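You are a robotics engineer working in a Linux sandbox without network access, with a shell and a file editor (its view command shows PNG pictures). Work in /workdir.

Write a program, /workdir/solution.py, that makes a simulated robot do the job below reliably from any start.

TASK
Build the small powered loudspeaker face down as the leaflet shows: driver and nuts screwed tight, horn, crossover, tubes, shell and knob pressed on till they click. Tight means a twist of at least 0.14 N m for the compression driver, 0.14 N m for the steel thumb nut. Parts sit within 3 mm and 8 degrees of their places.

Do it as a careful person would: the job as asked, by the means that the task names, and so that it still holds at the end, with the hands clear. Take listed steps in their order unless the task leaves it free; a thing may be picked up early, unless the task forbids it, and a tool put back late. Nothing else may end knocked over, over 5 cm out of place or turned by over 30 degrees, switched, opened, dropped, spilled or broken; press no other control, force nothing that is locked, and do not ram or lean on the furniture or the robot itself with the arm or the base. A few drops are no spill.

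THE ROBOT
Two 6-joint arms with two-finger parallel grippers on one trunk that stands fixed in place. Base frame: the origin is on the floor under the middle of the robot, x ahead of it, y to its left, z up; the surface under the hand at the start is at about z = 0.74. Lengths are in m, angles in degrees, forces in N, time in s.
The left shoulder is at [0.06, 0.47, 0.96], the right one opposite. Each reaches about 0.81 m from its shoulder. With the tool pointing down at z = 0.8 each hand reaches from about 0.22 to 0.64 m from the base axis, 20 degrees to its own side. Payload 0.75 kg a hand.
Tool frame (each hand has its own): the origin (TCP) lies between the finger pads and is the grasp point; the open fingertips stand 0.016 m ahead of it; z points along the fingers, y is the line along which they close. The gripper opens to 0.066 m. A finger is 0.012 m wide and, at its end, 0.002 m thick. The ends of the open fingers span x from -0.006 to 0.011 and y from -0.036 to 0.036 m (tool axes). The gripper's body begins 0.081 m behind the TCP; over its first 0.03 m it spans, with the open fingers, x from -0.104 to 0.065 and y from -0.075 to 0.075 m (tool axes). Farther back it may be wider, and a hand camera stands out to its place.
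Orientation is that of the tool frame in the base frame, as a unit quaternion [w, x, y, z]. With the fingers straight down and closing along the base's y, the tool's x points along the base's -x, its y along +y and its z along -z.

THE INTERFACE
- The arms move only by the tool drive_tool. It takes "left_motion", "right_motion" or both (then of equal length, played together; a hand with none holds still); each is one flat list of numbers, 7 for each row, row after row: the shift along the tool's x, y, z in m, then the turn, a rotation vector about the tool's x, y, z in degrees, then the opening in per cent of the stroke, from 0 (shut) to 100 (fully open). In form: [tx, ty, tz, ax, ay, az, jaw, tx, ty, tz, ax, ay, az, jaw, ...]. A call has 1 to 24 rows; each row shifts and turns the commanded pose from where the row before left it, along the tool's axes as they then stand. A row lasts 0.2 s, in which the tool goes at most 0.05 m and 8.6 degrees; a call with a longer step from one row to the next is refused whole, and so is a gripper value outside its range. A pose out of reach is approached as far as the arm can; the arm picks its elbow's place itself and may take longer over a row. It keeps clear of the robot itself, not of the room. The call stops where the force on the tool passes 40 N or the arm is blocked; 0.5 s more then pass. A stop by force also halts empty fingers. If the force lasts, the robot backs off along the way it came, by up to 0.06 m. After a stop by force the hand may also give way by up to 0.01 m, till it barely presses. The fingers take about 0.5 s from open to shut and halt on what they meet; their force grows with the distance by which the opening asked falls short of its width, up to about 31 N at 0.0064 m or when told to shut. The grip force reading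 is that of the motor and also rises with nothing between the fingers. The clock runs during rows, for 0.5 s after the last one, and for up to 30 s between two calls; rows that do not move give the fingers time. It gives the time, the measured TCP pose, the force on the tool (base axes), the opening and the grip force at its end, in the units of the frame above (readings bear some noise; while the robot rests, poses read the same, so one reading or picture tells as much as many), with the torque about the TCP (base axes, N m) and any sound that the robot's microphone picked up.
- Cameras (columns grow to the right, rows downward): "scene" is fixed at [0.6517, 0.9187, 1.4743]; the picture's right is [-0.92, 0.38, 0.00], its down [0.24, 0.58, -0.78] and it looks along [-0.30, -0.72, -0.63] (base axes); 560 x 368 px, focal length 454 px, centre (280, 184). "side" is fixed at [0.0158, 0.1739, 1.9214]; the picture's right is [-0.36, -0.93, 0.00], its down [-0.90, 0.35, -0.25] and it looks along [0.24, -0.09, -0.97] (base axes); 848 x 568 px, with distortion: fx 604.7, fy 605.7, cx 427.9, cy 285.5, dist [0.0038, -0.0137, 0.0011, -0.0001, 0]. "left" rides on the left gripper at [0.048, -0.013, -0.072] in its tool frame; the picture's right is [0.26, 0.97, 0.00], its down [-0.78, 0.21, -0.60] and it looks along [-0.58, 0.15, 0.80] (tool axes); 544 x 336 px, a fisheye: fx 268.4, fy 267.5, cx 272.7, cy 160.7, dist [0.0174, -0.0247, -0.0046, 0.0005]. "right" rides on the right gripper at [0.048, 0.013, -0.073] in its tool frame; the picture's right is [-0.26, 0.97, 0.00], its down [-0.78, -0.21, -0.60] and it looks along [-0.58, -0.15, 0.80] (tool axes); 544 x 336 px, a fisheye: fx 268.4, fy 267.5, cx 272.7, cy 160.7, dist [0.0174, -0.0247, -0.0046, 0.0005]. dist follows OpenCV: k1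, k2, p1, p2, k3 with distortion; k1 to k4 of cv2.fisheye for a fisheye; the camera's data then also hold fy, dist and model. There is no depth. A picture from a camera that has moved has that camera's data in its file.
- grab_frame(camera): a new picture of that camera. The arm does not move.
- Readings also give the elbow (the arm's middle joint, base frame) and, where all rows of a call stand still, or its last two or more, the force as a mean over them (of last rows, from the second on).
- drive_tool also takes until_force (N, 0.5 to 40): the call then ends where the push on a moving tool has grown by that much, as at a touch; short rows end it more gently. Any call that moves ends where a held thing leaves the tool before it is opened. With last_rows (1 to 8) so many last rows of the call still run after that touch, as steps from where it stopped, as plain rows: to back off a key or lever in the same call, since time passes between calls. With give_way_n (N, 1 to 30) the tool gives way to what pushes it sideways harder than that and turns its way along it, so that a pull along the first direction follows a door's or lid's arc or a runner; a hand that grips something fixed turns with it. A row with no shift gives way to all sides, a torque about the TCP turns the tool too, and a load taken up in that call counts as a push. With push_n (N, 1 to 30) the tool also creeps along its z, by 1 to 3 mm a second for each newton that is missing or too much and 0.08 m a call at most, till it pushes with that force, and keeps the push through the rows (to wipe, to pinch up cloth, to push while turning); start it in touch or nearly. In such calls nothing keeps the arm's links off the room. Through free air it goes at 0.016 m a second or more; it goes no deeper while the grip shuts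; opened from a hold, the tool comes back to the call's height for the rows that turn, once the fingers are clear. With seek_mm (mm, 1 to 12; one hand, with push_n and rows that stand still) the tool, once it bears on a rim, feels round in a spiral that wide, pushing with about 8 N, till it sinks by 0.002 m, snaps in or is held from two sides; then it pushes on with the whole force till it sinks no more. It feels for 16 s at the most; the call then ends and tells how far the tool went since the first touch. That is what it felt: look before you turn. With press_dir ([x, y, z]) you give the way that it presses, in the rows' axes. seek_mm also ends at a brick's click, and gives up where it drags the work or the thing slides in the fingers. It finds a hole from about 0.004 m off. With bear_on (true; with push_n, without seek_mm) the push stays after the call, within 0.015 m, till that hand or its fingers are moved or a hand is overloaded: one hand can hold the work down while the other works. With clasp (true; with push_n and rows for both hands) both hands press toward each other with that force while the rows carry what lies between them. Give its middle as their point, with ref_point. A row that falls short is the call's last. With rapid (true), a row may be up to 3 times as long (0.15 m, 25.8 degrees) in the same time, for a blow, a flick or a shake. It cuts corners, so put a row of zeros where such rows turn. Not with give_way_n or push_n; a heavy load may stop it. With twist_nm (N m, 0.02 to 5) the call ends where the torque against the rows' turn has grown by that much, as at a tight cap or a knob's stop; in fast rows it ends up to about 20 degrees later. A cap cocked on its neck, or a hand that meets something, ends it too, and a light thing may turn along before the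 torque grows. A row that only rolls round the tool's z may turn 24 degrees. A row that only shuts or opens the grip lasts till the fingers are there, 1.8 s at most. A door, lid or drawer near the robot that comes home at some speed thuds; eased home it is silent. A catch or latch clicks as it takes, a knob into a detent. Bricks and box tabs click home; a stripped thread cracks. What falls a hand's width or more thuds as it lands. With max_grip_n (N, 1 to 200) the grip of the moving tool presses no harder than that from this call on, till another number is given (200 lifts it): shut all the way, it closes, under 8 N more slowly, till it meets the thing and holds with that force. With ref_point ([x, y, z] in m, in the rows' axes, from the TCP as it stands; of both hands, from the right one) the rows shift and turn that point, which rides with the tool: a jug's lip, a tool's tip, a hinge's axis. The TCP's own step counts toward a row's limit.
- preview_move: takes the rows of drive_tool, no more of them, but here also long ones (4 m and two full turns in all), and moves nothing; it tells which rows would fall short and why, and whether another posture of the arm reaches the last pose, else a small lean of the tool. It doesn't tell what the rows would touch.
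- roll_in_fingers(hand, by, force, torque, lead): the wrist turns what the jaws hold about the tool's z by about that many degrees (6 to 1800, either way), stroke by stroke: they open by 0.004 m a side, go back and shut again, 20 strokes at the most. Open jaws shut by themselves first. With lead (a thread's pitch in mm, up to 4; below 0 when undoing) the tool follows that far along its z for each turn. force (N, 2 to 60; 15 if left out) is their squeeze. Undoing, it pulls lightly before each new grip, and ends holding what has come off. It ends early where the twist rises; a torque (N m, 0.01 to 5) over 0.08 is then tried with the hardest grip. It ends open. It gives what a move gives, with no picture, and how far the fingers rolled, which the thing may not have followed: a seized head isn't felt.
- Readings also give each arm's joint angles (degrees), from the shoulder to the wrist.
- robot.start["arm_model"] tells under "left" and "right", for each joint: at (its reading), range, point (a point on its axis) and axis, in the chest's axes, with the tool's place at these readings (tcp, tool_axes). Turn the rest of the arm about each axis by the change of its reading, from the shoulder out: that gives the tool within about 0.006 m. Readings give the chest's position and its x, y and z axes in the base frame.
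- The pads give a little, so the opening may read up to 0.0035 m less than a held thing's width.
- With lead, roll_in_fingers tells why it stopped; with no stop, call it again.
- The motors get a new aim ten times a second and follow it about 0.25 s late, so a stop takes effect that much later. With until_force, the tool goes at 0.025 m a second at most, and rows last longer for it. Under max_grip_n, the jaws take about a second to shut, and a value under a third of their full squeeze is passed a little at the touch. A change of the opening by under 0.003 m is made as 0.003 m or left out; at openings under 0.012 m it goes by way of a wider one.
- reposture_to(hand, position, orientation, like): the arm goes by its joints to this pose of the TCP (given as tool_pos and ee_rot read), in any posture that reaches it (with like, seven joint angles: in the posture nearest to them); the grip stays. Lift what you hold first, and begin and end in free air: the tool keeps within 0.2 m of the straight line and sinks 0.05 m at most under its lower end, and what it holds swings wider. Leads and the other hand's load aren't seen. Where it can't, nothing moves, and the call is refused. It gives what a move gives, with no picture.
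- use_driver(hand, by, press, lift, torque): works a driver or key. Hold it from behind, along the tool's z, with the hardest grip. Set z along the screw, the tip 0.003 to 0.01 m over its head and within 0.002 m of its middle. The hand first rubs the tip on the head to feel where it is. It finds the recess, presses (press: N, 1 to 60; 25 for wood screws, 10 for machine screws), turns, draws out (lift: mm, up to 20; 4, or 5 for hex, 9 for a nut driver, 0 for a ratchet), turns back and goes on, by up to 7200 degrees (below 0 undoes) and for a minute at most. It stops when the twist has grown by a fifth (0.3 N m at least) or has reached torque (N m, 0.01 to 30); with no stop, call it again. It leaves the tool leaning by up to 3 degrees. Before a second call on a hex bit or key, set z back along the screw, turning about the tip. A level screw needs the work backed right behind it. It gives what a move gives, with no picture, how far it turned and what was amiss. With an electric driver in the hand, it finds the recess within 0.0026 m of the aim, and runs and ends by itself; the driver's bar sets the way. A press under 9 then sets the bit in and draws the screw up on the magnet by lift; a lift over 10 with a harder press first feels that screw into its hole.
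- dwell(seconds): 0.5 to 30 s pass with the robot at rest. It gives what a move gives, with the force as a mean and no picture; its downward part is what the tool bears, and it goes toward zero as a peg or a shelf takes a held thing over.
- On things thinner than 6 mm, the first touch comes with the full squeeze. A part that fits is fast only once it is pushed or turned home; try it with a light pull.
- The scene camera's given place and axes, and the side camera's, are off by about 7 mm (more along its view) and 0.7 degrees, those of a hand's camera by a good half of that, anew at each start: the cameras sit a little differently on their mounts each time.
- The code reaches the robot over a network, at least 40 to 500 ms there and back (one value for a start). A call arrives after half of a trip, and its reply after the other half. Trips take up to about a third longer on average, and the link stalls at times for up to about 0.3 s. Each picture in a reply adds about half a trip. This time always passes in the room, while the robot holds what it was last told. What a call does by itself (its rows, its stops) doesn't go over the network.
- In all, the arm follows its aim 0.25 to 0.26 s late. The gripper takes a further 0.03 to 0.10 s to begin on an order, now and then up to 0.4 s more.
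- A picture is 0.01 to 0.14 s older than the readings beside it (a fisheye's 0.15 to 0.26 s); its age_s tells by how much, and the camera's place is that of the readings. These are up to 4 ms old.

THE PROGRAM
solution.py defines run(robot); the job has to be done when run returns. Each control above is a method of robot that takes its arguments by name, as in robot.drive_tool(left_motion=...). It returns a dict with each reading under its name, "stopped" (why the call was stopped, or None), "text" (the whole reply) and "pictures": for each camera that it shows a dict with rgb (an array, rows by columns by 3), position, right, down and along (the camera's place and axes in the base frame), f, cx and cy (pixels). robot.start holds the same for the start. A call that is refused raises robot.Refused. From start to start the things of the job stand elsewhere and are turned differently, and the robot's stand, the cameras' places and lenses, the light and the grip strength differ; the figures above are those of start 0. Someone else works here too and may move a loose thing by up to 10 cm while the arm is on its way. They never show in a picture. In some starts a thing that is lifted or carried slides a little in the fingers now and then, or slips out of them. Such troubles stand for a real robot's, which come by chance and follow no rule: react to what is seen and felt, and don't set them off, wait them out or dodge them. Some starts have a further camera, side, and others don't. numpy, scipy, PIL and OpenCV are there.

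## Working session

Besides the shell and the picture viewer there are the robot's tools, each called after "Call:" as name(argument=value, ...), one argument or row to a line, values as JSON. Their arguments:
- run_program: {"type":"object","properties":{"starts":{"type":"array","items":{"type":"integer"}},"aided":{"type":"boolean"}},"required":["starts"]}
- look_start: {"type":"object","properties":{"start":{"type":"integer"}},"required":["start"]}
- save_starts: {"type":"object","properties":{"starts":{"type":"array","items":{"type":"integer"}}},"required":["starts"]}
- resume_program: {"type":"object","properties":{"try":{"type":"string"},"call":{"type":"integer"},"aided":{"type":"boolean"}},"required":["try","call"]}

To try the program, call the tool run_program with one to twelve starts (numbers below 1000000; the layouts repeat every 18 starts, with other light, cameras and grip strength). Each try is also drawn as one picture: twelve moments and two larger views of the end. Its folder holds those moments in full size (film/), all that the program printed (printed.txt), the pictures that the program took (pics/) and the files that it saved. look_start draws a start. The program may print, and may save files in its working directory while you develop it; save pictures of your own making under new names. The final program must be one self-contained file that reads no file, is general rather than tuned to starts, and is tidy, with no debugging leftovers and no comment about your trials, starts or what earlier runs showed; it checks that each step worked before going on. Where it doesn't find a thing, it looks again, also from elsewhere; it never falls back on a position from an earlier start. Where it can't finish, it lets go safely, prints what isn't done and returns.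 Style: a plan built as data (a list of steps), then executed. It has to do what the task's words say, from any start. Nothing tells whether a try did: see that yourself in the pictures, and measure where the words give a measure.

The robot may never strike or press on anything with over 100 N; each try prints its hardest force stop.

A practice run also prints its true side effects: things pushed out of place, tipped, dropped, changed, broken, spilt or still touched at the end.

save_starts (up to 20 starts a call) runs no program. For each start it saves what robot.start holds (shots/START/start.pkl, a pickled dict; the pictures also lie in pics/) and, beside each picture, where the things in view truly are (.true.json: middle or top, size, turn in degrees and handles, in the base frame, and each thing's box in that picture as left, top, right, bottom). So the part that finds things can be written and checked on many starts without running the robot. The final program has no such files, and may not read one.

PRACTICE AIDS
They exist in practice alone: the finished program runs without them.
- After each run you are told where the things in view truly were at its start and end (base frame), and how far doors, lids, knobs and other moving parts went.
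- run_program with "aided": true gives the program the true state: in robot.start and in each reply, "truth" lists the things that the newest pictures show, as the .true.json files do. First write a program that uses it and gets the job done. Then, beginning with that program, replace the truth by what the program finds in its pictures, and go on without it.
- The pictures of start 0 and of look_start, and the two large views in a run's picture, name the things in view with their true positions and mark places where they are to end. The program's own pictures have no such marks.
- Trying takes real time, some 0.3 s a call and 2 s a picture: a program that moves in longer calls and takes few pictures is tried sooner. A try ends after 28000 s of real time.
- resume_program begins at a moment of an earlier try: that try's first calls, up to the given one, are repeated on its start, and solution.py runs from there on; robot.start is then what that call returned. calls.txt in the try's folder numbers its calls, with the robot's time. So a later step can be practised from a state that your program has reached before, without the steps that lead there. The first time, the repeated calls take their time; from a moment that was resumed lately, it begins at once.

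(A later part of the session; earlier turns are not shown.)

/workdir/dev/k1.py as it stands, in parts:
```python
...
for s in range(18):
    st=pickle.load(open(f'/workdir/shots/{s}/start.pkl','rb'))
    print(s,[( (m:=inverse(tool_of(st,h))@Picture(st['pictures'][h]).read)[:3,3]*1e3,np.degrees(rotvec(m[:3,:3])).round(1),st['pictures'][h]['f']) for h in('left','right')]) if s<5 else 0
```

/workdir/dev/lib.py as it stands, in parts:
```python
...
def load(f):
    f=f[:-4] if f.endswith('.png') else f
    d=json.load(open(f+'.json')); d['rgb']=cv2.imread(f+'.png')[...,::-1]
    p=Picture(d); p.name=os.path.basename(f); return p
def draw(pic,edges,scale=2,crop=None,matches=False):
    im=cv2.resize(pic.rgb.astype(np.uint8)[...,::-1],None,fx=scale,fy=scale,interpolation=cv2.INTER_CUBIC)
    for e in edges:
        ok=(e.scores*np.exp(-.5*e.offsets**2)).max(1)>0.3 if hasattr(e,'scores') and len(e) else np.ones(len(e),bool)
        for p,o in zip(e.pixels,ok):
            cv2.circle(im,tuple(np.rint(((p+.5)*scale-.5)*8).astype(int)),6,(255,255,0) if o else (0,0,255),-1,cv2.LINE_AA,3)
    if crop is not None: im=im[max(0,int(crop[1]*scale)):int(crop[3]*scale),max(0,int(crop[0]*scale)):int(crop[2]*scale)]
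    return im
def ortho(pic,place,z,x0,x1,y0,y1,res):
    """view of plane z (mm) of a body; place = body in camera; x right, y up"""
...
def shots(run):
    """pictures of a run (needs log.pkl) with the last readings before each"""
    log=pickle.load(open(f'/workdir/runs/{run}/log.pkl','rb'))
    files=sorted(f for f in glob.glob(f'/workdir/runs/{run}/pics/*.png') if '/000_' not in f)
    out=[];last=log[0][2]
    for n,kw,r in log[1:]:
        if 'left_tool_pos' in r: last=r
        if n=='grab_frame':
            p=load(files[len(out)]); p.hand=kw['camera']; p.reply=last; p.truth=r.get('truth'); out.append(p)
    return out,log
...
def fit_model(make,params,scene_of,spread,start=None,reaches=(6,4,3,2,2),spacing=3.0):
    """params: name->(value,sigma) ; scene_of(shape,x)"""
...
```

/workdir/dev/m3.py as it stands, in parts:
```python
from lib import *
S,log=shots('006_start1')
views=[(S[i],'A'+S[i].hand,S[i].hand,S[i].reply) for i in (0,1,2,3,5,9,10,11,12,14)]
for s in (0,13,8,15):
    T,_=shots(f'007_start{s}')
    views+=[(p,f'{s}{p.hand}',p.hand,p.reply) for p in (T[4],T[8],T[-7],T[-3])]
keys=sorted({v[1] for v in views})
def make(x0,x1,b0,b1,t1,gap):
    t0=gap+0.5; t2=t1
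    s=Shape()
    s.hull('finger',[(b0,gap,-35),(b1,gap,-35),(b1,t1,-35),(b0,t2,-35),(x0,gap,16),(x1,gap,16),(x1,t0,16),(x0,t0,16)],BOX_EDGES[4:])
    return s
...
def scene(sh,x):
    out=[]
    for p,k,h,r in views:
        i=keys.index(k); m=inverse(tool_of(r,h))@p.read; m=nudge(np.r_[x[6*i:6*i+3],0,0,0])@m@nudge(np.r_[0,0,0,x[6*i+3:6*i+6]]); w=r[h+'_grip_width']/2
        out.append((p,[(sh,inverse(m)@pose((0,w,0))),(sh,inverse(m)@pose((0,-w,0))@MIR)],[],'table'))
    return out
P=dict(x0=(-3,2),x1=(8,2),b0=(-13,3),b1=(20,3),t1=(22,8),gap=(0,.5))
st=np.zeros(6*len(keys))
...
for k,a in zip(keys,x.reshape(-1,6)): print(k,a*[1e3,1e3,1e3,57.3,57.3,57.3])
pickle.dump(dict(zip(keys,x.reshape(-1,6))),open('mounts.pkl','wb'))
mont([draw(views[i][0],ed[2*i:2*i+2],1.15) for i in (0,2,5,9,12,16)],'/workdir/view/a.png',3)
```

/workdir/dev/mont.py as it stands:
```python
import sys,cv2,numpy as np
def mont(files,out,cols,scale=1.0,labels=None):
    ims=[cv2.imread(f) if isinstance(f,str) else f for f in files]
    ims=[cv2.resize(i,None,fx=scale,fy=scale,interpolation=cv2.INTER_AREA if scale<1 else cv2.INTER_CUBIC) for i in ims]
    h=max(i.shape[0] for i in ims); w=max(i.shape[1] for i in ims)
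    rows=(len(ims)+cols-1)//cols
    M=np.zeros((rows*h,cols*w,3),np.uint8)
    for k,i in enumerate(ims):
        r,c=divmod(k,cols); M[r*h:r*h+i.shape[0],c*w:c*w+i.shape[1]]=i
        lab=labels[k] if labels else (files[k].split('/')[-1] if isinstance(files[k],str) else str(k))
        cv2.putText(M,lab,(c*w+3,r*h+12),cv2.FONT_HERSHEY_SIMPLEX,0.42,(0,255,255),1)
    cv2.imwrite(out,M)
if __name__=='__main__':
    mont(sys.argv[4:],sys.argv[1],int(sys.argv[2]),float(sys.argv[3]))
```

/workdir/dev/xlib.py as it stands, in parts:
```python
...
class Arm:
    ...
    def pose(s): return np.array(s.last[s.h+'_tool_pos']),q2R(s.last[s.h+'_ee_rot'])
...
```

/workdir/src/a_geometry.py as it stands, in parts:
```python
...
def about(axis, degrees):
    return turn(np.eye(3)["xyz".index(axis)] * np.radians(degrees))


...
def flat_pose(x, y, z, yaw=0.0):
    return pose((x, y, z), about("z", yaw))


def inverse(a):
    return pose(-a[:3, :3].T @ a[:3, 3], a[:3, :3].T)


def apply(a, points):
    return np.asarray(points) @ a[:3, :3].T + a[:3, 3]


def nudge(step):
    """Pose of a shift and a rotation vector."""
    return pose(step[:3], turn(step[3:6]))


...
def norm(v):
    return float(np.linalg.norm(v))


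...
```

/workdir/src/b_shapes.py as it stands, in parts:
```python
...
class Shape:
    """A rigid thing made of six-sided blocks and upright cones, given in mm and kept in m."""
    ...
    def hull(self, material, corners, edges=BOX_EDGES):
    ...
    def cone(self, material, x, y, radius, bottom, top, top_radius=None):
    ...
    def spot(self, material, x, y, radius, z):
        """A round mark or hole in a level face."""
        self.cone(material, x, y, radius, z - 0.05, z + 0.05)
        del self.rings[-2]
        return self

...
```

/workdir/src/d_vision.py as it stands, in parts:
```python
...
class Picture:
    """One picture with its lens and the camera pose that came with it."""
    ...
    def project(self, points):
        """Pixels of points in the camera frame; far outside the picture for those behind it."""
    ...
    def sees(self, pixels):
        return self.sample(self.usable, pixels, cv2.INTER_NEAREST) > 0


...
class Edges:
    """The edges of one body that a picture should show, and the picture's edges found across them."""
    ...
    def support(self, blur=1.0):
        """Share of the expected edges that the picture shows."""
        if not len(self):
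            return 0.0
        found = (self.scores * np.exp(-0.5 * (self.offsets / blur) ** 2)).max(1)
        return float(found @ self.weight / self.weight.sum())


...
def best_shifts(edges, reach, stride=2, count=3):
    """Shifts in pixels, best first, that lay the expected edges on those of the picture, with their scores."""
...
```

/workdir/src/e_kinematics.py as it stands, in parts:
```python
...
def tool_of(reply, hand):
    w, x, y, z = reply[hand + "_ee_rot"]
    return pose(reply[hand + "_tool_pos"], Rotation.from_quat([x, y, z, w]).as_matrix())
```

View /workdir/view/a.png

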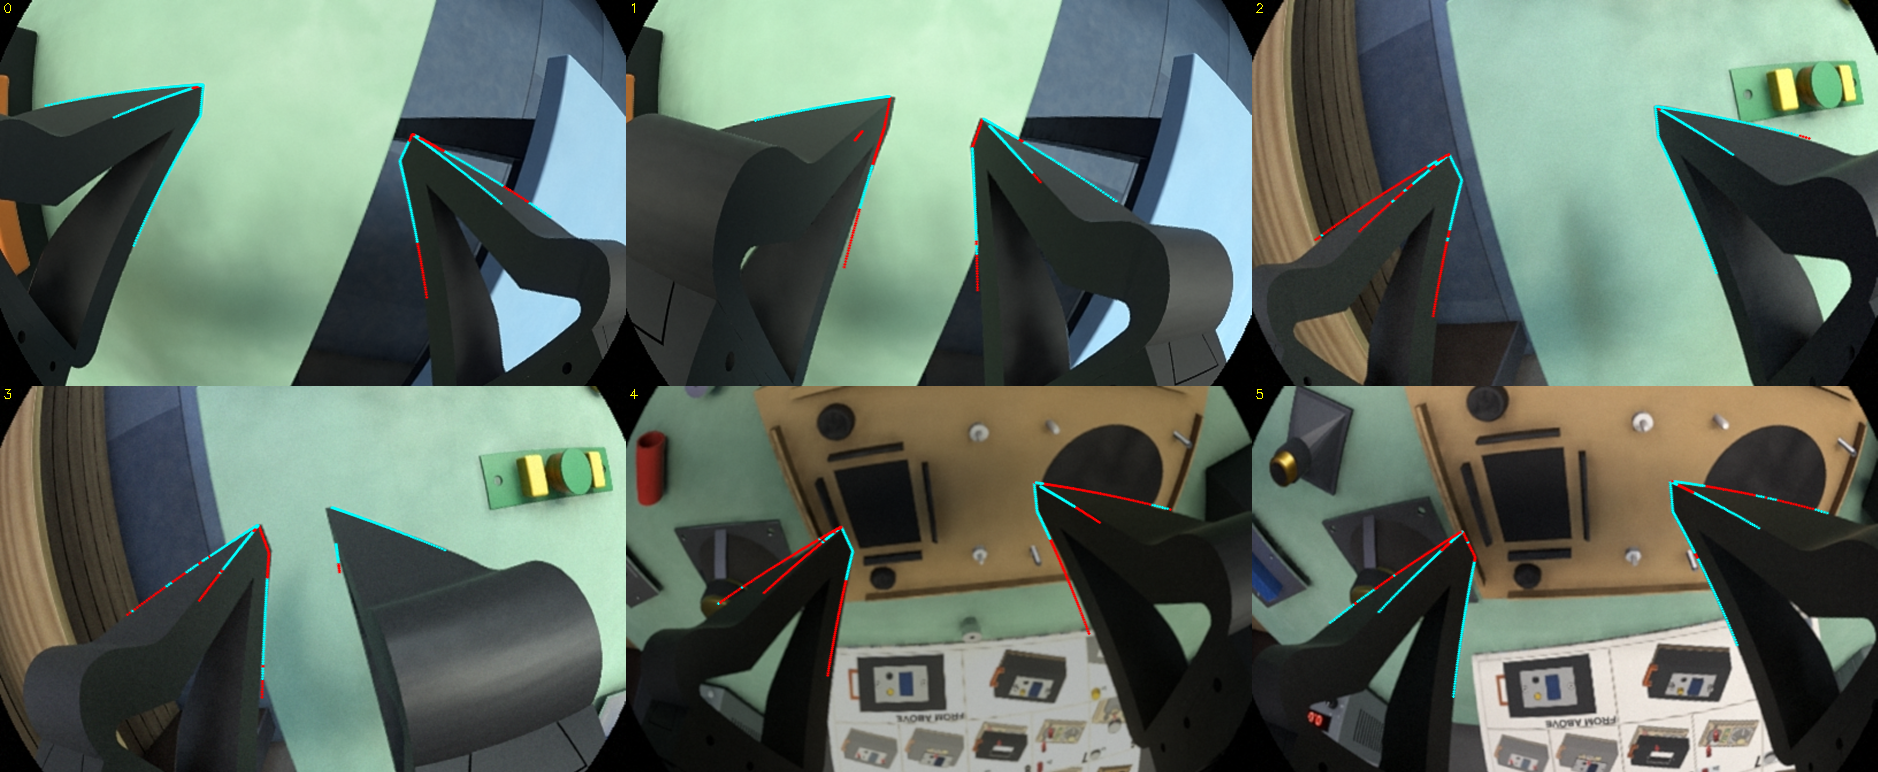

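```bash
cd /workdir/dev; python3 - <<'E'
s=open('m3.py').read()
s=s.replace("def make(x0,x1,b0,b1,t1,gap):\n    t0=gap+0.5; t2=t1","def make(x0,x1,b0,b1,t1,gap,g1,t0):\n    t0=gap+max(t0,0.05); t2=t1")
s=s.replace("[(b0,gap,-35),(b1,gap,-35)","[(b0,g1,-35),(b1,g1,-35)")
s=s.replace("gap=(0,.5))","gap=(0,.5),g1=(2,3),t0=(1,.3))")
open('m3.py','w').write(s)
E
time python3 m3.py
```

```text
x0=-1.07(0.75) x1=8.87(0.75) b0=-19.47(0.75) b1=18.70(0.74) t1=24.58(0.15) gap=0.02(0.03) g1=5.09(0.05) t0=1.72(0.10)
0left [ 1.372 -3.523 -4.723 -0.011  0.433 -0.411]
0right [ 0.266 -0.505 -1.478 -0.195  0.032 -0.692]
13left [ 4.538 -0.317  0.461 -0.095  0.228  0.447]
13right [-1.281 -2.602  6.194 -0.39   0.286  0.211]
15left [ 1.226 -3.127 -2.411  0.092  0.107  0.042]
15right [ 3.465  2.048 -3.891 -0.094  0.062 -0.372]
8left [-2.423  3.189  8.744 -0.153  0.005 -0.73 ]
8right [ 2.339  0.28  -0.773  0.745  0.227  0.016]
Aleft [-6.175  4.75   2.586  0.454  0.018  0.328]
Aright [-1.855  3.032  5.908  0.328  0.623 -0.341]
real	0m7.752s
user	0m8.657s
sys	0m0.284s
```

View /workdir/view/a.png

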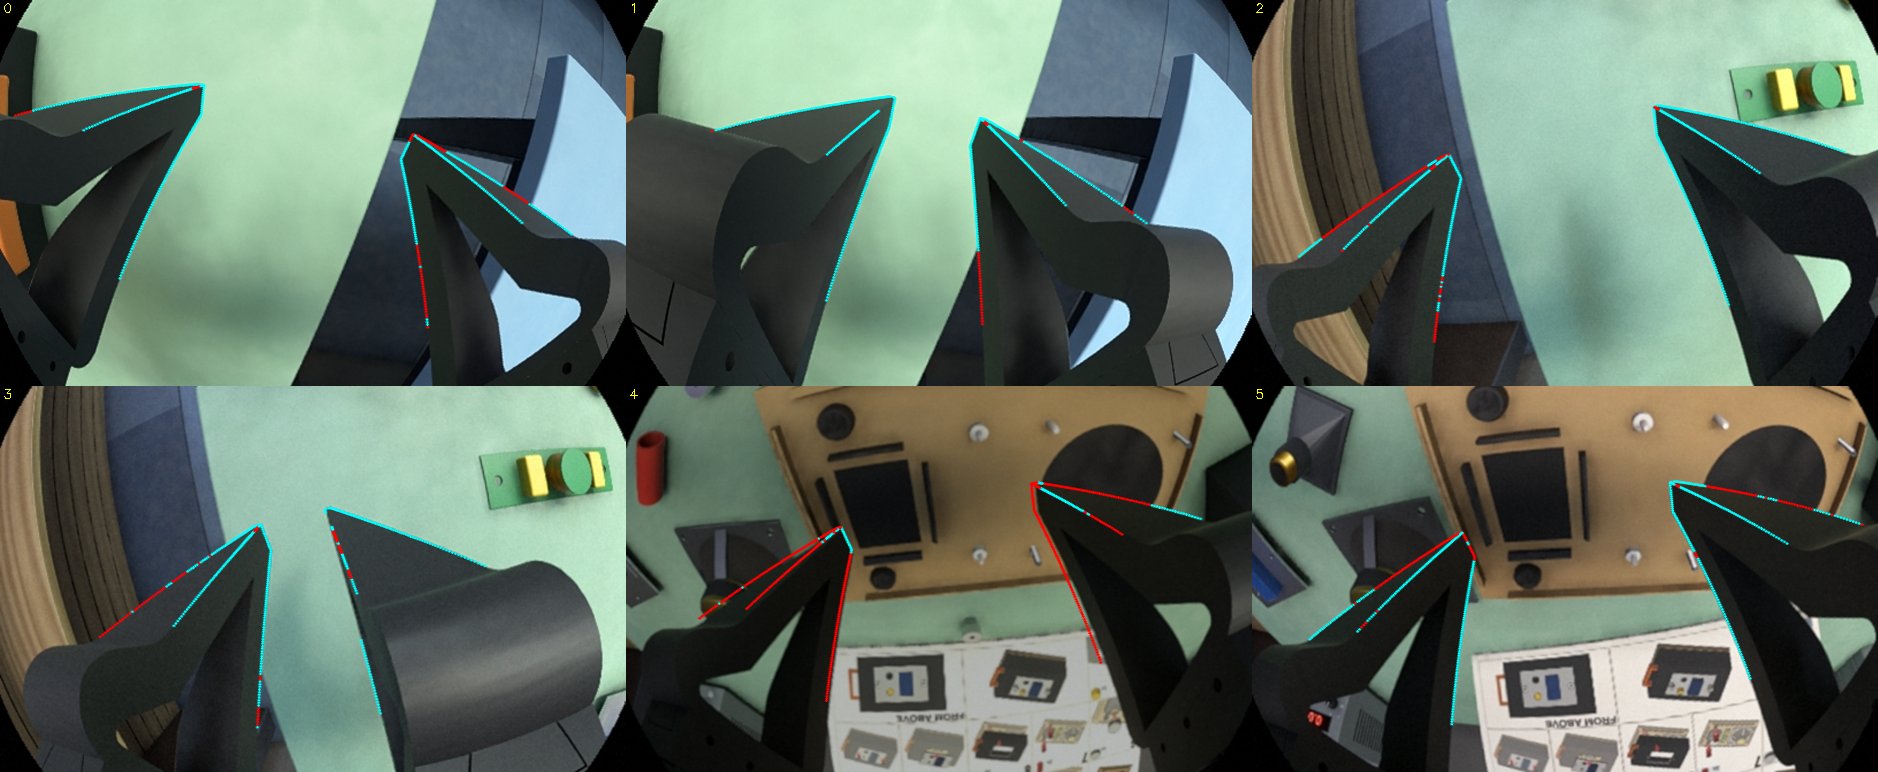

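```bash
cd /workdir/dev; cat > m4.py <<'E'
from lib import *
def mount0(st,h): return inverse(tool_of(st,h))@Picture(dict(st['pictures'][h],rgb=np.zeros((336,544,3)))).read
S,log=shots('006_start1')
views=[(S[i],'1'+S[i].hand,S[i].hand,S[i].reply,mount0(log[0][2],S[i].hand)) for i in (0,1,2,3,5,9,10,11,12,14)]
for s in (0,13,8,15):
    T,log=shots(f'007_start{s}')
    views+=[(p,f'{s}{p.hand}',p.hand,p.reply,mount0(log[0][2],p.hand)) for p in (T[1],T[4],T[8],T[-7],T[-3],T[-1])]
for s in range(18):
    st=pickle.load(open(f'/workdir/shots/{s}/start.pkl','rb'))
    views+=[(Picture(st['pictures'][h]),f'{s}{h}',h,st,mount0(st,h)) for h in('left','right')]
keys=sorted({v[1] for v in views})
def make(x0,x1,b0,b1,t1,gap,g1,t0):
    return Shape().hull('finger',[(b0,g1,-35),(b1,g1,-35),(b1,t1,-35),(b0,t1,-35),(x0,gap,16),(x1,gap,16),(x1,t0,16),(x0,t0,16)],BOX_EDGES[4:])
MIR=np.diag([1,-1,1,1.])
def view(sh,v,x):
    p,k,h,r,m=v; m=nudge(np.r_[x[:3],0,0,0])@m@nudge(np.r_[0,0,0,x[3:]]); w=r[h+'_grip_width']/2
    return (p,[(sh,inverse(m)@pose((0,w,0))),(sh,inverse(m)@pose((0,-w,0))@MIR)],[],'table')
def scene(sh,x): return [view(sh,v,x.reshape(-1,6)[keys.index(v[1])]) for v in views]
P=dict(x0=(-1.07,2),x1=(8.87,2),b0=(-19.5,3),b1=(18.7,3),t1=(24.6,8),gap=(0,.5),g1=(5.1,3),t0=(1.7,.3))
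sh=make(**{k:v[0] for k,v in P.items()}); st=[];SP=[.003]*3+[.005]*3
for k in keys:
    vs=[v for v in views if v[1]==k][:3]; res=[]
    for d in [(0,0,0),(0,0,5),(0,0,-5),(4,0,0),(-4,0,0),(0,4,0),(0,-4,0)]:
        x,C,ed=fit(lambda x:[view(sh,v,x) for v in vs],SP,(20,10,4,2),np.r_[d,0,0,0]*MM,5)
        res.append((np.mean([e.support() for e in ed]),x))
    sc=np.array([r[0] for r in res]); st.append(res[sc.argmax()][1]); print(k,sc.round(2),end='; ')
v,x,ed=fit_model(make,P,scene,np.tile(SP,len(keys)),np.concatenate(st),(4,3,2,2),5)
X=x.reshape(-1,6)*[1e3,1e3,1e3,57.3,57.3,57.3]; print(X.mean(0),X.std(0))
for h in('left','right'): print(h,X[[h in k for k in keys]].mean(0))
pickle.dump({v[1]:inverse(view(sh,v,x.reshape(-1,6)[keys.index(v[1])])[1][0][1]@pose((0,-v[3][v[2]+'_grip_width']/2,0))) for v in views},open('mounts.pkl','wb'))
M=pickle.load(open('mounts.pkl','rb'))
p=S[0]; p.rgb=255*(p.rgb/255)**0.5
pl=pose((0,.033,.016),about('x',5.7))@pose((0,0,-.016),np.array([[0,1,0],[0,0,1],[1,0,0.]]))
cv2.imwrite('/workdir/view/a.png',ortho(p,inverse(M['1left'])@pl,0,-80,30,-30,40,0.14))
E
time python3 m4.py
```

```text
0left [0.84 0.84 0.84 0.84 0.84 0.78 0.84]; 0right [0.74 0.74 0.74 0.74 0.74 0.74 0.74]; 10left [0.79 0.79 0.79 0.79 0.36 0.79 0.79]; 10right [0.84 0.84 0.84 0.84 0.84 0.84 0.84]; 11left [0.8  0.8  0.8  0.8  0.8  0.68 0.8 ]; 11right [0.81 0.81 0.81 0.81 0.81 0.81 0.81]; 12left [0.57 0.57 0.57 0.35 0.57 0.26 0.64]; 12right [0.85 0.85 0.85 0.85 0.85 0.85 0.85]; 13left [0.77 0.77 0.77 0.77 0.33 0.77 0.77]; 13right [0.75 0.75 0.75 0.75 0.75 0.75 0.75]; 14left [0.78 0.78 0.78 0.78 0.78 0.78 0.78]; 14right [0.84 0.84 0.84 0.84 0.84 0.84 0.84]; 15left [0.78 0.78 0.78 0.78 0.74 0.74 0.78]; 15right [0.75 0.75 0.75 0.75 0.65 0.75 0.75]; 16left [0.78 0.78 0.79 0.79 0.79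 0.78 0.78]; 16right [0.88 0.88 0.88 0.88 0.88 0.88 0.88]; 17left [0.71 0.71 0.71 0.71 0.71 0.71 0.71]; 17right [0.88 0.88 0.88 0.88 0.88 0.88 0.88]; 1left [0.81 0.36 0.81 0.33 0.81 0.81 0.22]; 1right [0.73 0.73 0.73 0.73 0.73 0.73 0.33]; 2left [0.81 0.65 0.81 0.81 0.64 0.81 0.65]; 2right [0.9 0.9 0.9 0.9 0.9 0.9 0.9]; 3left [0.7  0.71 0.71 0.42 0.7  0.49 0.36]; 3right [0.85 0.85 0.85 0.85 0.55 0.85 0.69]; 4left [0.48 0.65 0.44 0.65 0.29 0.45 0.65]; 4right [0.86 0.48 0.86 0.3  0.86 0.48 0.86]; 5left [0.88 0.88 0.88 0.88 0.88 0.88 0.88]; 5right [0.92 0.92 0.92 0.92 0.38 0.92 0.92]; 6left [0.74 0.74 0.74 0.46 0.74 0.74 0.74]; 6right [0.84 0.85 0.84 0.84 0.84 0.84 0.84]; 7left [0.82 0.82 0.82 0.82 0.82 0.82 0.82]; 7right [0.9 0.9 0.9 0.9 0.9 0.9 0.9]; 8left [0.82 0.82 0.82 0.82 0.82 0.82 0.53]; 8right [0.74 0.75 0.75 0.75 0.66 0.75 0.75]; 9left [0.82 0.82 0.82 0.82 0.82 0.82 0.82]; 9right [0.87 0.87 0.87 0.87 0.87 0.87 0.87]; x0=-1.56(0.47) x1=8.47(0.47) b0=-19.56(0.47) b1=18.50(0.46) t1=24.14(0.13) gap=0.08(0.04) g1=4.99(0.05) t0=1.65(0.08)
[ 0.063  0.133 -0.293  0.017  0.065  0.015] [3.554 2.578 4.584 0.171 0.149 0.264]
left [ 0.606 -0.103 -1.501  0.06   0.066 -0.016]
right [-0.48   0.368  0.915 -0.026  0.065  0.046]
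real	0m18.144s
user	0m19.007s
sys	0m0.637s
```

View /workdir/view/a.png

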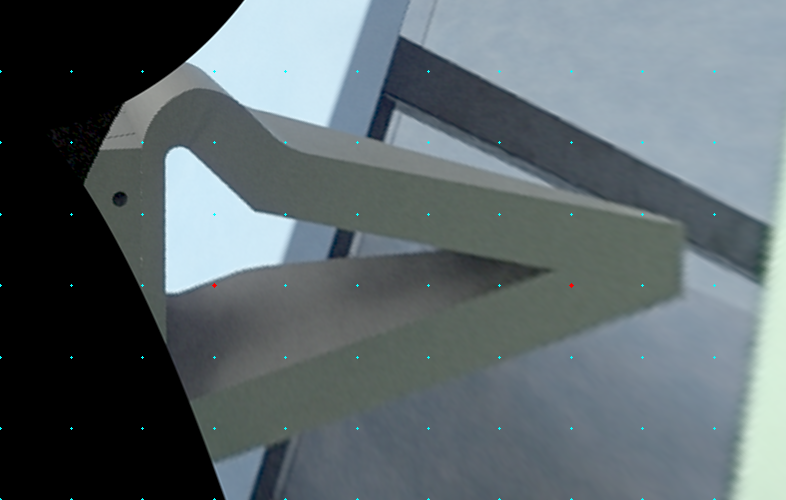

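```bash
cd /workdir
cd dev; cat > models.py <<'E'
from lib import *
def baffle(cl,top,lx,ly,lw,lh,sx,sy,wx,wr,pitch,sr,st,pr,pt,cx,cy,cr,ch,gr,gt,hx,ha,hb,ra,rb,rw,rh,rla,rlb,tx,ty,tr,th):
    s=Shape().box('black',0,0,290,190,0,cl).box('wood',0,0,290,190,cl,top).spot('black',wx,0,wr,top)
    s.box('black',hx,0,ha,hb,top,top+.1,edges=BOX_EDGES[4:8])
    for k in(-1,1):
        s.box('wood',0,k*ly,lx,lw,top,top+lh).box('wood',k*sx,0,lw,sy,top,top+lh)
        s.cone('steel',wx+k*pitch,k*pitch,sr,top,st).cone('white',wx+k*pitch,-k*pitch,pr,top,top+pt)
        s.cone('white',cx,k*cy,cr,top,top+ch).cone('white',cx,k*cy,gr,top+ch,top+gt)
        s.box('black',hx+k*ra,0,rw,rla,top,top+rh).box('black',hx,k*rb,rlb,rw,top,top+rh)
        s.cone('black',tx,k*ty,tr,top,top+th)
    return s
def woofer(t,pitch,hr,r0,r1,z1,mr,m0,m1,br,sw,sa,sb,sz):
    s=Shape().box('plate',0,0,120,120,0,t).cone('black',0,0,r0,t,z1,r1).cone('brass',0,0,br,z1,m0).cone('black',0,0,mr,m0,m1).cone('brass',0,0,br,m1,56)
    for i,j in itertools.product((-1,1),(-1,1)): s.spot('steel',i*pitch,j*pitch,hr,t)
    for a in range(4):
        c=[(sa-3,-sw,t),(sa,-sw,t),(sa,sw,t),(sa-3,sw,t),(sb-3,-sw,sz),(sb,-sw,sz),(sb,sw,sz),(sb-3,sw,sz)]
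        s.hull('plate',np.array(c)@about('z',90*a).T,[(1,5),(2,6),(1,2)])
    return s
def amp(t,pitch,hr,bx,bw,bl,bt,kx,ky,kr,kt,nr,nt,ix,iy,ir):
    s=Shape().box('plate',0,0,176,120,0,t).box('blue',bx,0,bw,bl,t,bt).cone('steel',kx,ky,kr,t,kt).cone('steel',kx,ky,nr,t,t+nt).spot('black',ix,iy,ir,t)
    for k in(-1,1): s.spot('steel',k*pitch,0,hr,t)
    return s
def horn(t,a,b,r,z1,nr,z2,br,z3,cr,hr):
    return Shape().box('grey',0,0,60,80,0,t).box('grey',0,0,a,b,t,z1,(r,r)).cone('black',0,0,nr,z1,z2).cone('brass',0,0,br,z2,z3).cone('brass',0,0,br,z3,45,cr).spot('black',0,0,hr,45)
def driver(r,a,b,r2): return Shape().cone('steel',0,0,r,0,a).cone('black',0,0,26,a,b).cone('steel',0,0,r2,b,28)
def crossover(t,r,z,cr,cy,ca,cb,ch,pitch,hr):
    s=Shape().box('green',0,0,30,110,0,t).cone('copper',0,0,r,t,z).cone('green',0,0,cr,z,20)
    for k in(-1,1): s.box('yellow',0,k*cy,ca,cb,t,ch).spot('steel',0,k*pitch,hr,t)
    return s
def nut(r,z,R,hr): return Shape().cone('steel',0,0,r,0,z).cone('steel',0,0,R,z,22).spot('bore',0,0,hr,22)
def knob(r,h): return Shape().cone('yellow',0,0,r,0,h)
def tube(r,l,b): return Shape().cone('red',0,0,r,0,l).spot('black',0,0,b,0).spot('black',0,0,b,l)
def shell(L,W,h,t,wx,wl,ww,pitch,sr,hz,ht,hl,hx,hw,py,pw):
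    s=Shape(); a,b=wx-wl/2,wx+wl/2
    s.box('shell',(-L/2+a)/2,0,a+L/2,W,h-t,h).box('shell',(L/2+b)/2,0,L/2-b,W,h-t,h)
    for k in(-1,1):
        s.box('shell',wx,k*(W+ww)/4,wl,(W-ww)/2,h-t,h).box('shell',0,k*(W-t)/2,L,t,0,h-t).box('shell',k*(L-t)/2,0,t,W-2*t,0,h-t)
        s.cone('steel',wx+k*pitch,0,sr,h,110).box('orange',(L/2+hx-hw)/2,k*py,hx-hw-L/2,pw,hz-ht/2,hz+ht/2)
    return s.box('orange',hx-hw/2,0,hw,hl,hz-ht/2,hz+ht/2)
MAKE={'speaker baffle':baffle,'woofer':woofer,'amplifier plate':amp,'tweeter horn':horn,'compression driver':driver,'crossover board':crossover,'steel thumb nut':nut,'yellow volume knob':knob,'red port tube':tube,'rear shell':shell}
P0={baffle:dict(cl=3,top=18,lx=244,ly=85,lw=5,lh=7,sx=135,sy=144,wx=-68,wr=52,pitch=50,sr=2.5,st=38,pr=2.5,pt=9,cx=26,cy=48,cr=5,ch=6,gr=2,gt=14,hx=89,ha=46,hb=66,ra=33,rb=43,rw=4,rh=5,rla=60,rlb=48,tx=102,ty=65,tr=11,th=8),
woofer:dict(t=3,pitch=50,hr=3.2,r0=52,r1=20,z1=35,mr=26,m0=38,m1=52,br=25,sw=6,sa=56,sb=24,sz=35),
amp:dict(t=3,pitch=78,hr=3.2,bx=-12,bw=44,bl=70,bt=33,kx=40,ky=25,kr=3,kt=16,nr=5,nt=2,ix=40,iy=-25,ir=11),
horn:dict(t=3,a=54,b=74,r=20,z1=22,nr=15,z2=35,br=12.5,z3=43,cr=11,hr=9),driver:dict(r=25,a=8,b=22,r2=25),
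crossover:dict(t=2,r=12,z=18,cr=14,cy=28,ca=22,cb=12,ch=14,pitch=48,hr=2.5),nut:dict(r=8,z=10,R=10.5,hr=2.7),knob:dict(r=11,h=17),tube:dict(r=13,l=55,b=11),
shell:dict(L=290,W=190,h=92,t=6,wx=0,wl=130,ww=90,pitch=78,sr=2.5,hz=55,ht=12,hl=100,hx=175,hw=10,py=45,pw=10)}
PV={f.__name__:dict(v) for f,v in P0.items()}
if os.path.exists('params.pkl'):
    for k,v in pickle.load(open('params.pkl','rb')).items(): PV[k].update({a:b for a,b in v.items() if a in PV[k]})
def true_pose(t):
    x,y,z=t['centre']; n=t['name']
    if n=='red port tube': return flat_pose(x,y,z,t['yaw'])@pose(rotation=about('x',90))@pose((0,0,-.0275))
    T=flat_pose(x,y,.74,t['yaw'])
    return T@pose((-.015,0,0)) if n=='rear shell' else T
FING=np.array([[(-1.6,0,16),(8.5,0,16),(8.5,1.7,16),(-1.6,1.7,16),(-30,8,-65),(24,8,-65),(24,38,-65),(-30,38,-65)],[(19,5,-38),(27,6,-48),(28,7,-55),(20,8,-70),(19,36,-38),(27,36,-48),(28,36,-55),(20,40,-70)]])*MM
def mask(p,m,w):
    k=np.zeros_like(p.usable)
    for sg in(-1,1):
        for c in FING:
            c=(c+[0,w/2,0])*[1,sg,1]; t=np.linspace(0,1,8)[:,None,None,None]; pts=(c[:,None]*t+c[None]*(1-t)).reshape(-1,3)
            cv2.fillConvexPoly(k,cv2.convexHull(np.rint(p.project(apply(inverse(m),pts))).astype(np.int32)),1)
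    p.usable[cv2.dilate(k,np.ones((5,5)))>0]=0
E
cat > m5.py <<'E'
from models import *
M=pickle.load(open('mounts.pkl','rb'))
def getviews():
    V=[]
    for s,run in ((1,'005_start1'),(0,'007_start0'),(13,'007_start13'),(8,'007_start8'),(15,'007_start15')):
        st=pickle.load(open(f'/workdir/shots/{s}/start.pkl','rb')); th={}
        for c in('side','scene','left','right'):
            for t in json.load(open(f'/workdir/shots/{s}/pics/000_{c}.true.json'))['things']:
                if t['name'] in MAKE: th[(t['name'],tuple(t['centre']))]=t
        for f in sorted(glob.glob(f'/workdir/runs/{run}/pics/*.png')):
            if '/000_' in f: continue
            p=load(f); h=p.name[4:]; m=M[f'{s}{h}']; p.mount=m; p.start=s; p.hand=h
            p.tool=p.read@inverse(inverse(tool_of(st,h))@Picture(st['pictures'][h]).read); p.pose=p.tool@m; mask(p,m,.066)
            p.things=[(MAKE[t['name']].__name__,true_pose(t)) for t in th.values()]; V.append(p)
    return V
def shapes(): return {f.__name__:f(**PV[f.__name__]) for f in P0}
def visible(p,cam,SH):
    out=[]
    for i,(n,T) in enumerate(p.things):
        pl=inverse(cam)@T
        if p.sees(p.project(apply(pl,SH[n].corners))).any(): out.append((i,n,pl))
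    return out
if __name__=='__main__':
    V=getviews(); SH=shapes(); poses={}
    for p in V:
        B=[(SH[n],pl) for i,n,pl in visible(p,p.pose,SH)]
        ed=[Edges(p,*b,[],8) for b in B]; ed=[e for e in ed if len(e)]; best=(0,)
        for s,sc in best_shifts(ed,36,3,2):
            s=s/p.focal; D=nudge([0,0,0,-s[1],s[0],0])
            x,C,e2=fit(lambda x:[(p,[(a,nudge(x)@D@b) for a,b in B],[],'table')],[.008]*3+[.04]*3,(14,8,4,2),spacing=6)
            sup=sum(e.support()*e.weight.sum() for e in e2)/sum(e.weight.sum() for e in e2)
            if sup>best[0]: best=(sup,p.pose@inverse(nudge(x)@D))
        poses[p.start,p.name]=best; print(p.start,p.name,round(best[0],2),end='; ')
    pickle.dump(poses,open('poses.pkl','wb'))
E
time python3 m5.py
```

```text
1 003_left 0.71; 1 006_left 0.66; 1 009_left 0.68; 1 011_left 0.64; 1 014_left 0.69; 1 016_left 0.63; 1 019_left 0.68; 1 021_left 0.65; 1 026_left 0.62; 1 028_left 0.61; 1 033_left 0.65; 1 035_left 0.65; 1 040_left 0.64; 1 043_left 0.67; 1 048_left 0.47; 1 050_left 0.6; 1 055_left 0.65; 1 061_right 0.58; 1 066_right 0.53; 1 071_right 0.56; 1 076_right 0.44; 1 081_right 0.6; 1 084_right 0.65; 1 089_right 0.64; 1 091_right 0.6; 1 096_right 0.68; 1 098_right 0.59; 1 103_right 0.62; 1 105_right 0.61; 0 003_left 0.7; 0 006_left 0.71; 0 008_left 0.69; 0 011_left 0.68; 0 013_left 0.69; 0 015_left 0.66; 0 018_left 0.7; 0 020_left 0.72; 0 023_left 0.67; 0 025_left 0.76; 0 027_left 0.73; 0 031_left 0.69; 0 035_right 0.63; 0 037_right 0.62; 0 040_right 0.59; 0 042_right 0.59; 0 044_right 0.6; 0 047_right 0.63; 0 049_right 0.62; 0 052_right 0.61; 0 054_right 0.61; 0 056_right 0.61; 0 060_right 0.6; 13 003_left 0.65; 13 006_left 0.69; 13 008_left 0.55; 13 011_left 0.57; 13 013_left 0.59; 13 015_left 0.5; 13 018_left 0.66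; 13 020_left 0.6; 13 023_left 0.52; 13 025_left 0.59; 13 027_left 0.63; 13 030_left 0.57; 13 034_right 0.64; 13 036_right 0.57; 13 039_right 0.6; 13 041_right 0.62; 13 043_right 0.6; 13 046_right 0.56; 13 048_right 0.62; 13 051_right 0.65; 13 053_right 0.63; 13 055_right 0.65; 13 058_right 0.6; 8 003_left 0.67; 8 006_left 0.69; 8 009_left 0.62; 8 011_left 0.64; 8 014_left 0.64; 8 016_left 0.63; 8 019_left 0.64; 8 021_left 0.65; 8 024_left 0.65; 8 026_left 0.74; 8 029_left 0.71; 8 032_left 0.63; 8 036_right 0.63; 8 038_right 0.63; 8 041_right 0.66; 8 043_right 0.67; 8 046_right 0.59; 8 048_right 0.64; 8 051_right 0.66; 8 053_right 0.62; 8 056_right 0.64; 8 058_right 0.61; 8 061_right 0.64; 8 064_right 0.62; 15 003_left 0.67; 15 006_left 0.73; 15 008_left 0.63; 15 011_left 0.67; 15 013_left 0.67; 15 015_left 0.6; 15 018_left 0.66; 15 020_left 0.67; 15 023_left 0.6; 15 025_left 0.75; 15 027_left 0.72; 15 030_left 0.67; 15 034_right 0.64; 15 036_right 0.65; 15 039_right 0.62; 15 041_right 0.6; 15 043_right 0.62; 15 046_right 0.65; 15 048_right 0.64; 15 051_right 0.64; 15 053_right 0.64; 15 055_right 0.66; 15 058_right 0.6; 
real	0m45.092s
user	0m46.020s
sys	0m2.242s
```

```bash
cd /workdir/dev; cat > m6.py <<'E'
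from m5 import *
V=getviews(); poses=pickle.load(open('poses.pkl','rb'))
FIX={'baffle':['st'],'knob':[],'shell':['L','W'],'amp':['bt']}
def refine(name,nv=10,starts=(1,),sig=1.5,reaches=(6,4,3,2,2),show=3,scale=3):
    SH=shapes(); cand=[]
    for p in V:
        if p.start not in starts: continue
        p.pose=poses[p.start,p.name][1]; p.vis=visible(p,p.pose,SH)
        n=[len(Edges(p,SH[name],pl,[],3))/max(.07,0*norm(pl[:3,3])) for i,k,pl in p.vis if k==name]
        if n: cand.append((max(n),p))
    vs=[p for _,p in sorted(cand,key=lambda c:-c[0])[:nv]]
    objs=sorted({(p.start,i) for p in vs for i,k,_ in p.vis}); no=len(objs); oi={o:j for j,o in enumerate(objs)}
    for p in vs: p.vis=[v for v in p.vis if v[1]==name or norm(v[2][:3,3])<.35]
    def scene(sh,x):
        out=[]; O=[flat_pose(a[0],a[1],0,a[2]) for a in x[:3*no].reshape(-1,3)]
        for k,p in enumerate(vs):
            D=nudge(x[3*no+6*k:3*no+6*k+6])
            out.append((p,[(sh if n==name else SH[n],D@pl@(O[oi[p.start,i]] if n!='tube' else nudge([O[oi[p.start,i]][0,3],0,O[oi[p.start,i]][1,3],0,O[oi[p.start,i]][1,0],0]))) for i,n,pl in p.vis],[],'table'))
        return out
    f=globals()[name]; P={k:(v,0 if k in FIX.get(name,[]) else sig) for k,v in PV[name].items()}
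    print(name,end=': '); v,x,ed=fit_model(f,P,scene,np.r_[np.tile([.0004,.0004,.4],no),np.tile([.004]*3+[.02]*3,len(vs))],reaches=reaches,spacing=3)
    PV[name]=v; pickle.dump(PV,open('params.pkl','wb')); ims=[]; j=0
    for k,p in enumerate(vs):
        poses[p.start,p.name]=(1,p.pose@inverse(nudge(x[3*no+6*k:3*no+6*k+6])))
        e=[a for a,b in zip(ed[j:j+len(p.vis)],p.vis) if b[1]==name]; j+=len(p.vis)
        if k<show:
            e0=max(e,key=len); lo,hi=e0.pixels.min(0)-8,e0.pixels.max(0)+8; sc=min(470/(hi-lo)[0],360/(hi-lo)[1])
            ims.append(draw(p,e,sc,np.r_[lo,hi]))
    pickle.dump(poses,open('poses.pkl','wb'))
    return ims
if __name__=='__main__':
    ims=refine('baffle',16,(1,0,15),show=4)
    for n in ['woofer','amp','horn','driver','crossover','nut','tube','shell']: ims+=refine(n,6,show=2,sig=3 if n in('shell','amp') else 1.5,reaches=(10,8,6,4,3,2,2))
    refine('knob',4)
    mont(ims,'/workdir/view/a.png',4)
E
time python3 m6.py
```

```text
baffle: cl=5.78(0.06) top=18.99(0.06) lx=241.92(0.34) ly=88.14(0.06) lw=2.92(0.08) lh=5.64(0.04) sx=136.92(0.07) sy=141.71(0.55) wx=-68.39(0.05) wr=51.83(0.03) pitch=50.26(0.05) sr=1.42(0.06) pr=1.98(0.06) pt=11.62(0.16) cx=23.86(0.08) cy=47.25(0.06) cr=4.87(0.06) ch=5.33(0.12) gr=1.59(0.08) gt=13.07(0.15) hx=88.25(0.06) ha=45.85(0.08) hb=65.86(0.10) ra=32.90(0.03) rb=42.92(0.04) rw=3.43(0.05) rh=6.45(0.06) rla=59.85(0.17) rlb=43.96(0.15) tx=100.26(0.08) ty=64.26(0.06) tr=10.17(0.04) th=6.69(0.10)
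woofer: t=3.38(0.10) pitch=50.03(0.12) hr=3.27(0.12) r0=50.72(0.07) r1=20.00(1.50) z1=33.31(0.22) mr=24.92(0.10) m0=33.31(0.15) m1=54.60(0.13) br=24.77(0.07) sw=6.16(0.07) sa=55.09(0.22) sb=24.03(1.06) sz=35.02(1.08)
amp: t=12.83(0.17) pitch=76.28(0.42) hr=2.74(0.28) bx=-16.70(0.17) bw=40.55(0.16) bl=73.38(0.35) kx=39.25(0.38) ky=26.74(0.37) kr=1.76(0.43) kt=18.45(0.85) nr=4.46(0.28) nt=0.61(0.78) ix=37.67(0.29) iy=-30.29(0.27) ir=10.73(0.18)
horn: t=3.23(0.10) a=60.01(0.12) b=79.78(0.16) r=19.89(0.64) z1=21.63(0.14) nr=14.80(0.07) z2=36.18(0.13) br=12.43(0.07) z3=43.12(0.14) cr=8.87(0.08) hr=8.86(0.08)
driver: r=24.35(0.12) a=11.64(0.17) b=22.79(0.16) r2=24.54(0.06)
crossover: t=1.74(0.12) r=11.58(0.12) z=20.06(0.15) cr=13.14(0.07) cy=27.04(0.07) ca=20.99(0.14) cb=11.22(0.14) ch=13.68(0.14) pitch=47.30(0.23) hr=1.97(0.16)
nut: r=7.52(0.11) z=11.91(0.31) R=10.55(0.06) hr=2.62(0.13)
tube: r=13.30(0.04) l=55.30(0.16) b=13.22(0.09)
shell: h=95.58(0.15) t=0.01(0.04) wx=0.61(0.13) wl=125.80(0.15) ww=98.88(0.18) pitch=77.29(0.26) sr=1.47(0.14) hz=60.51(0.24) ht=17.72(0.50) hl=103.67(0.45) hx=177.05(0.23) hw=8.78(0.37) py=46.98(0.20) pw=10.90(0.39)
knob: r=10.98(0.11) h=16.72(0.73)
real	0m38.221s
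user	0m54.708s
sys	0m0.949s
```

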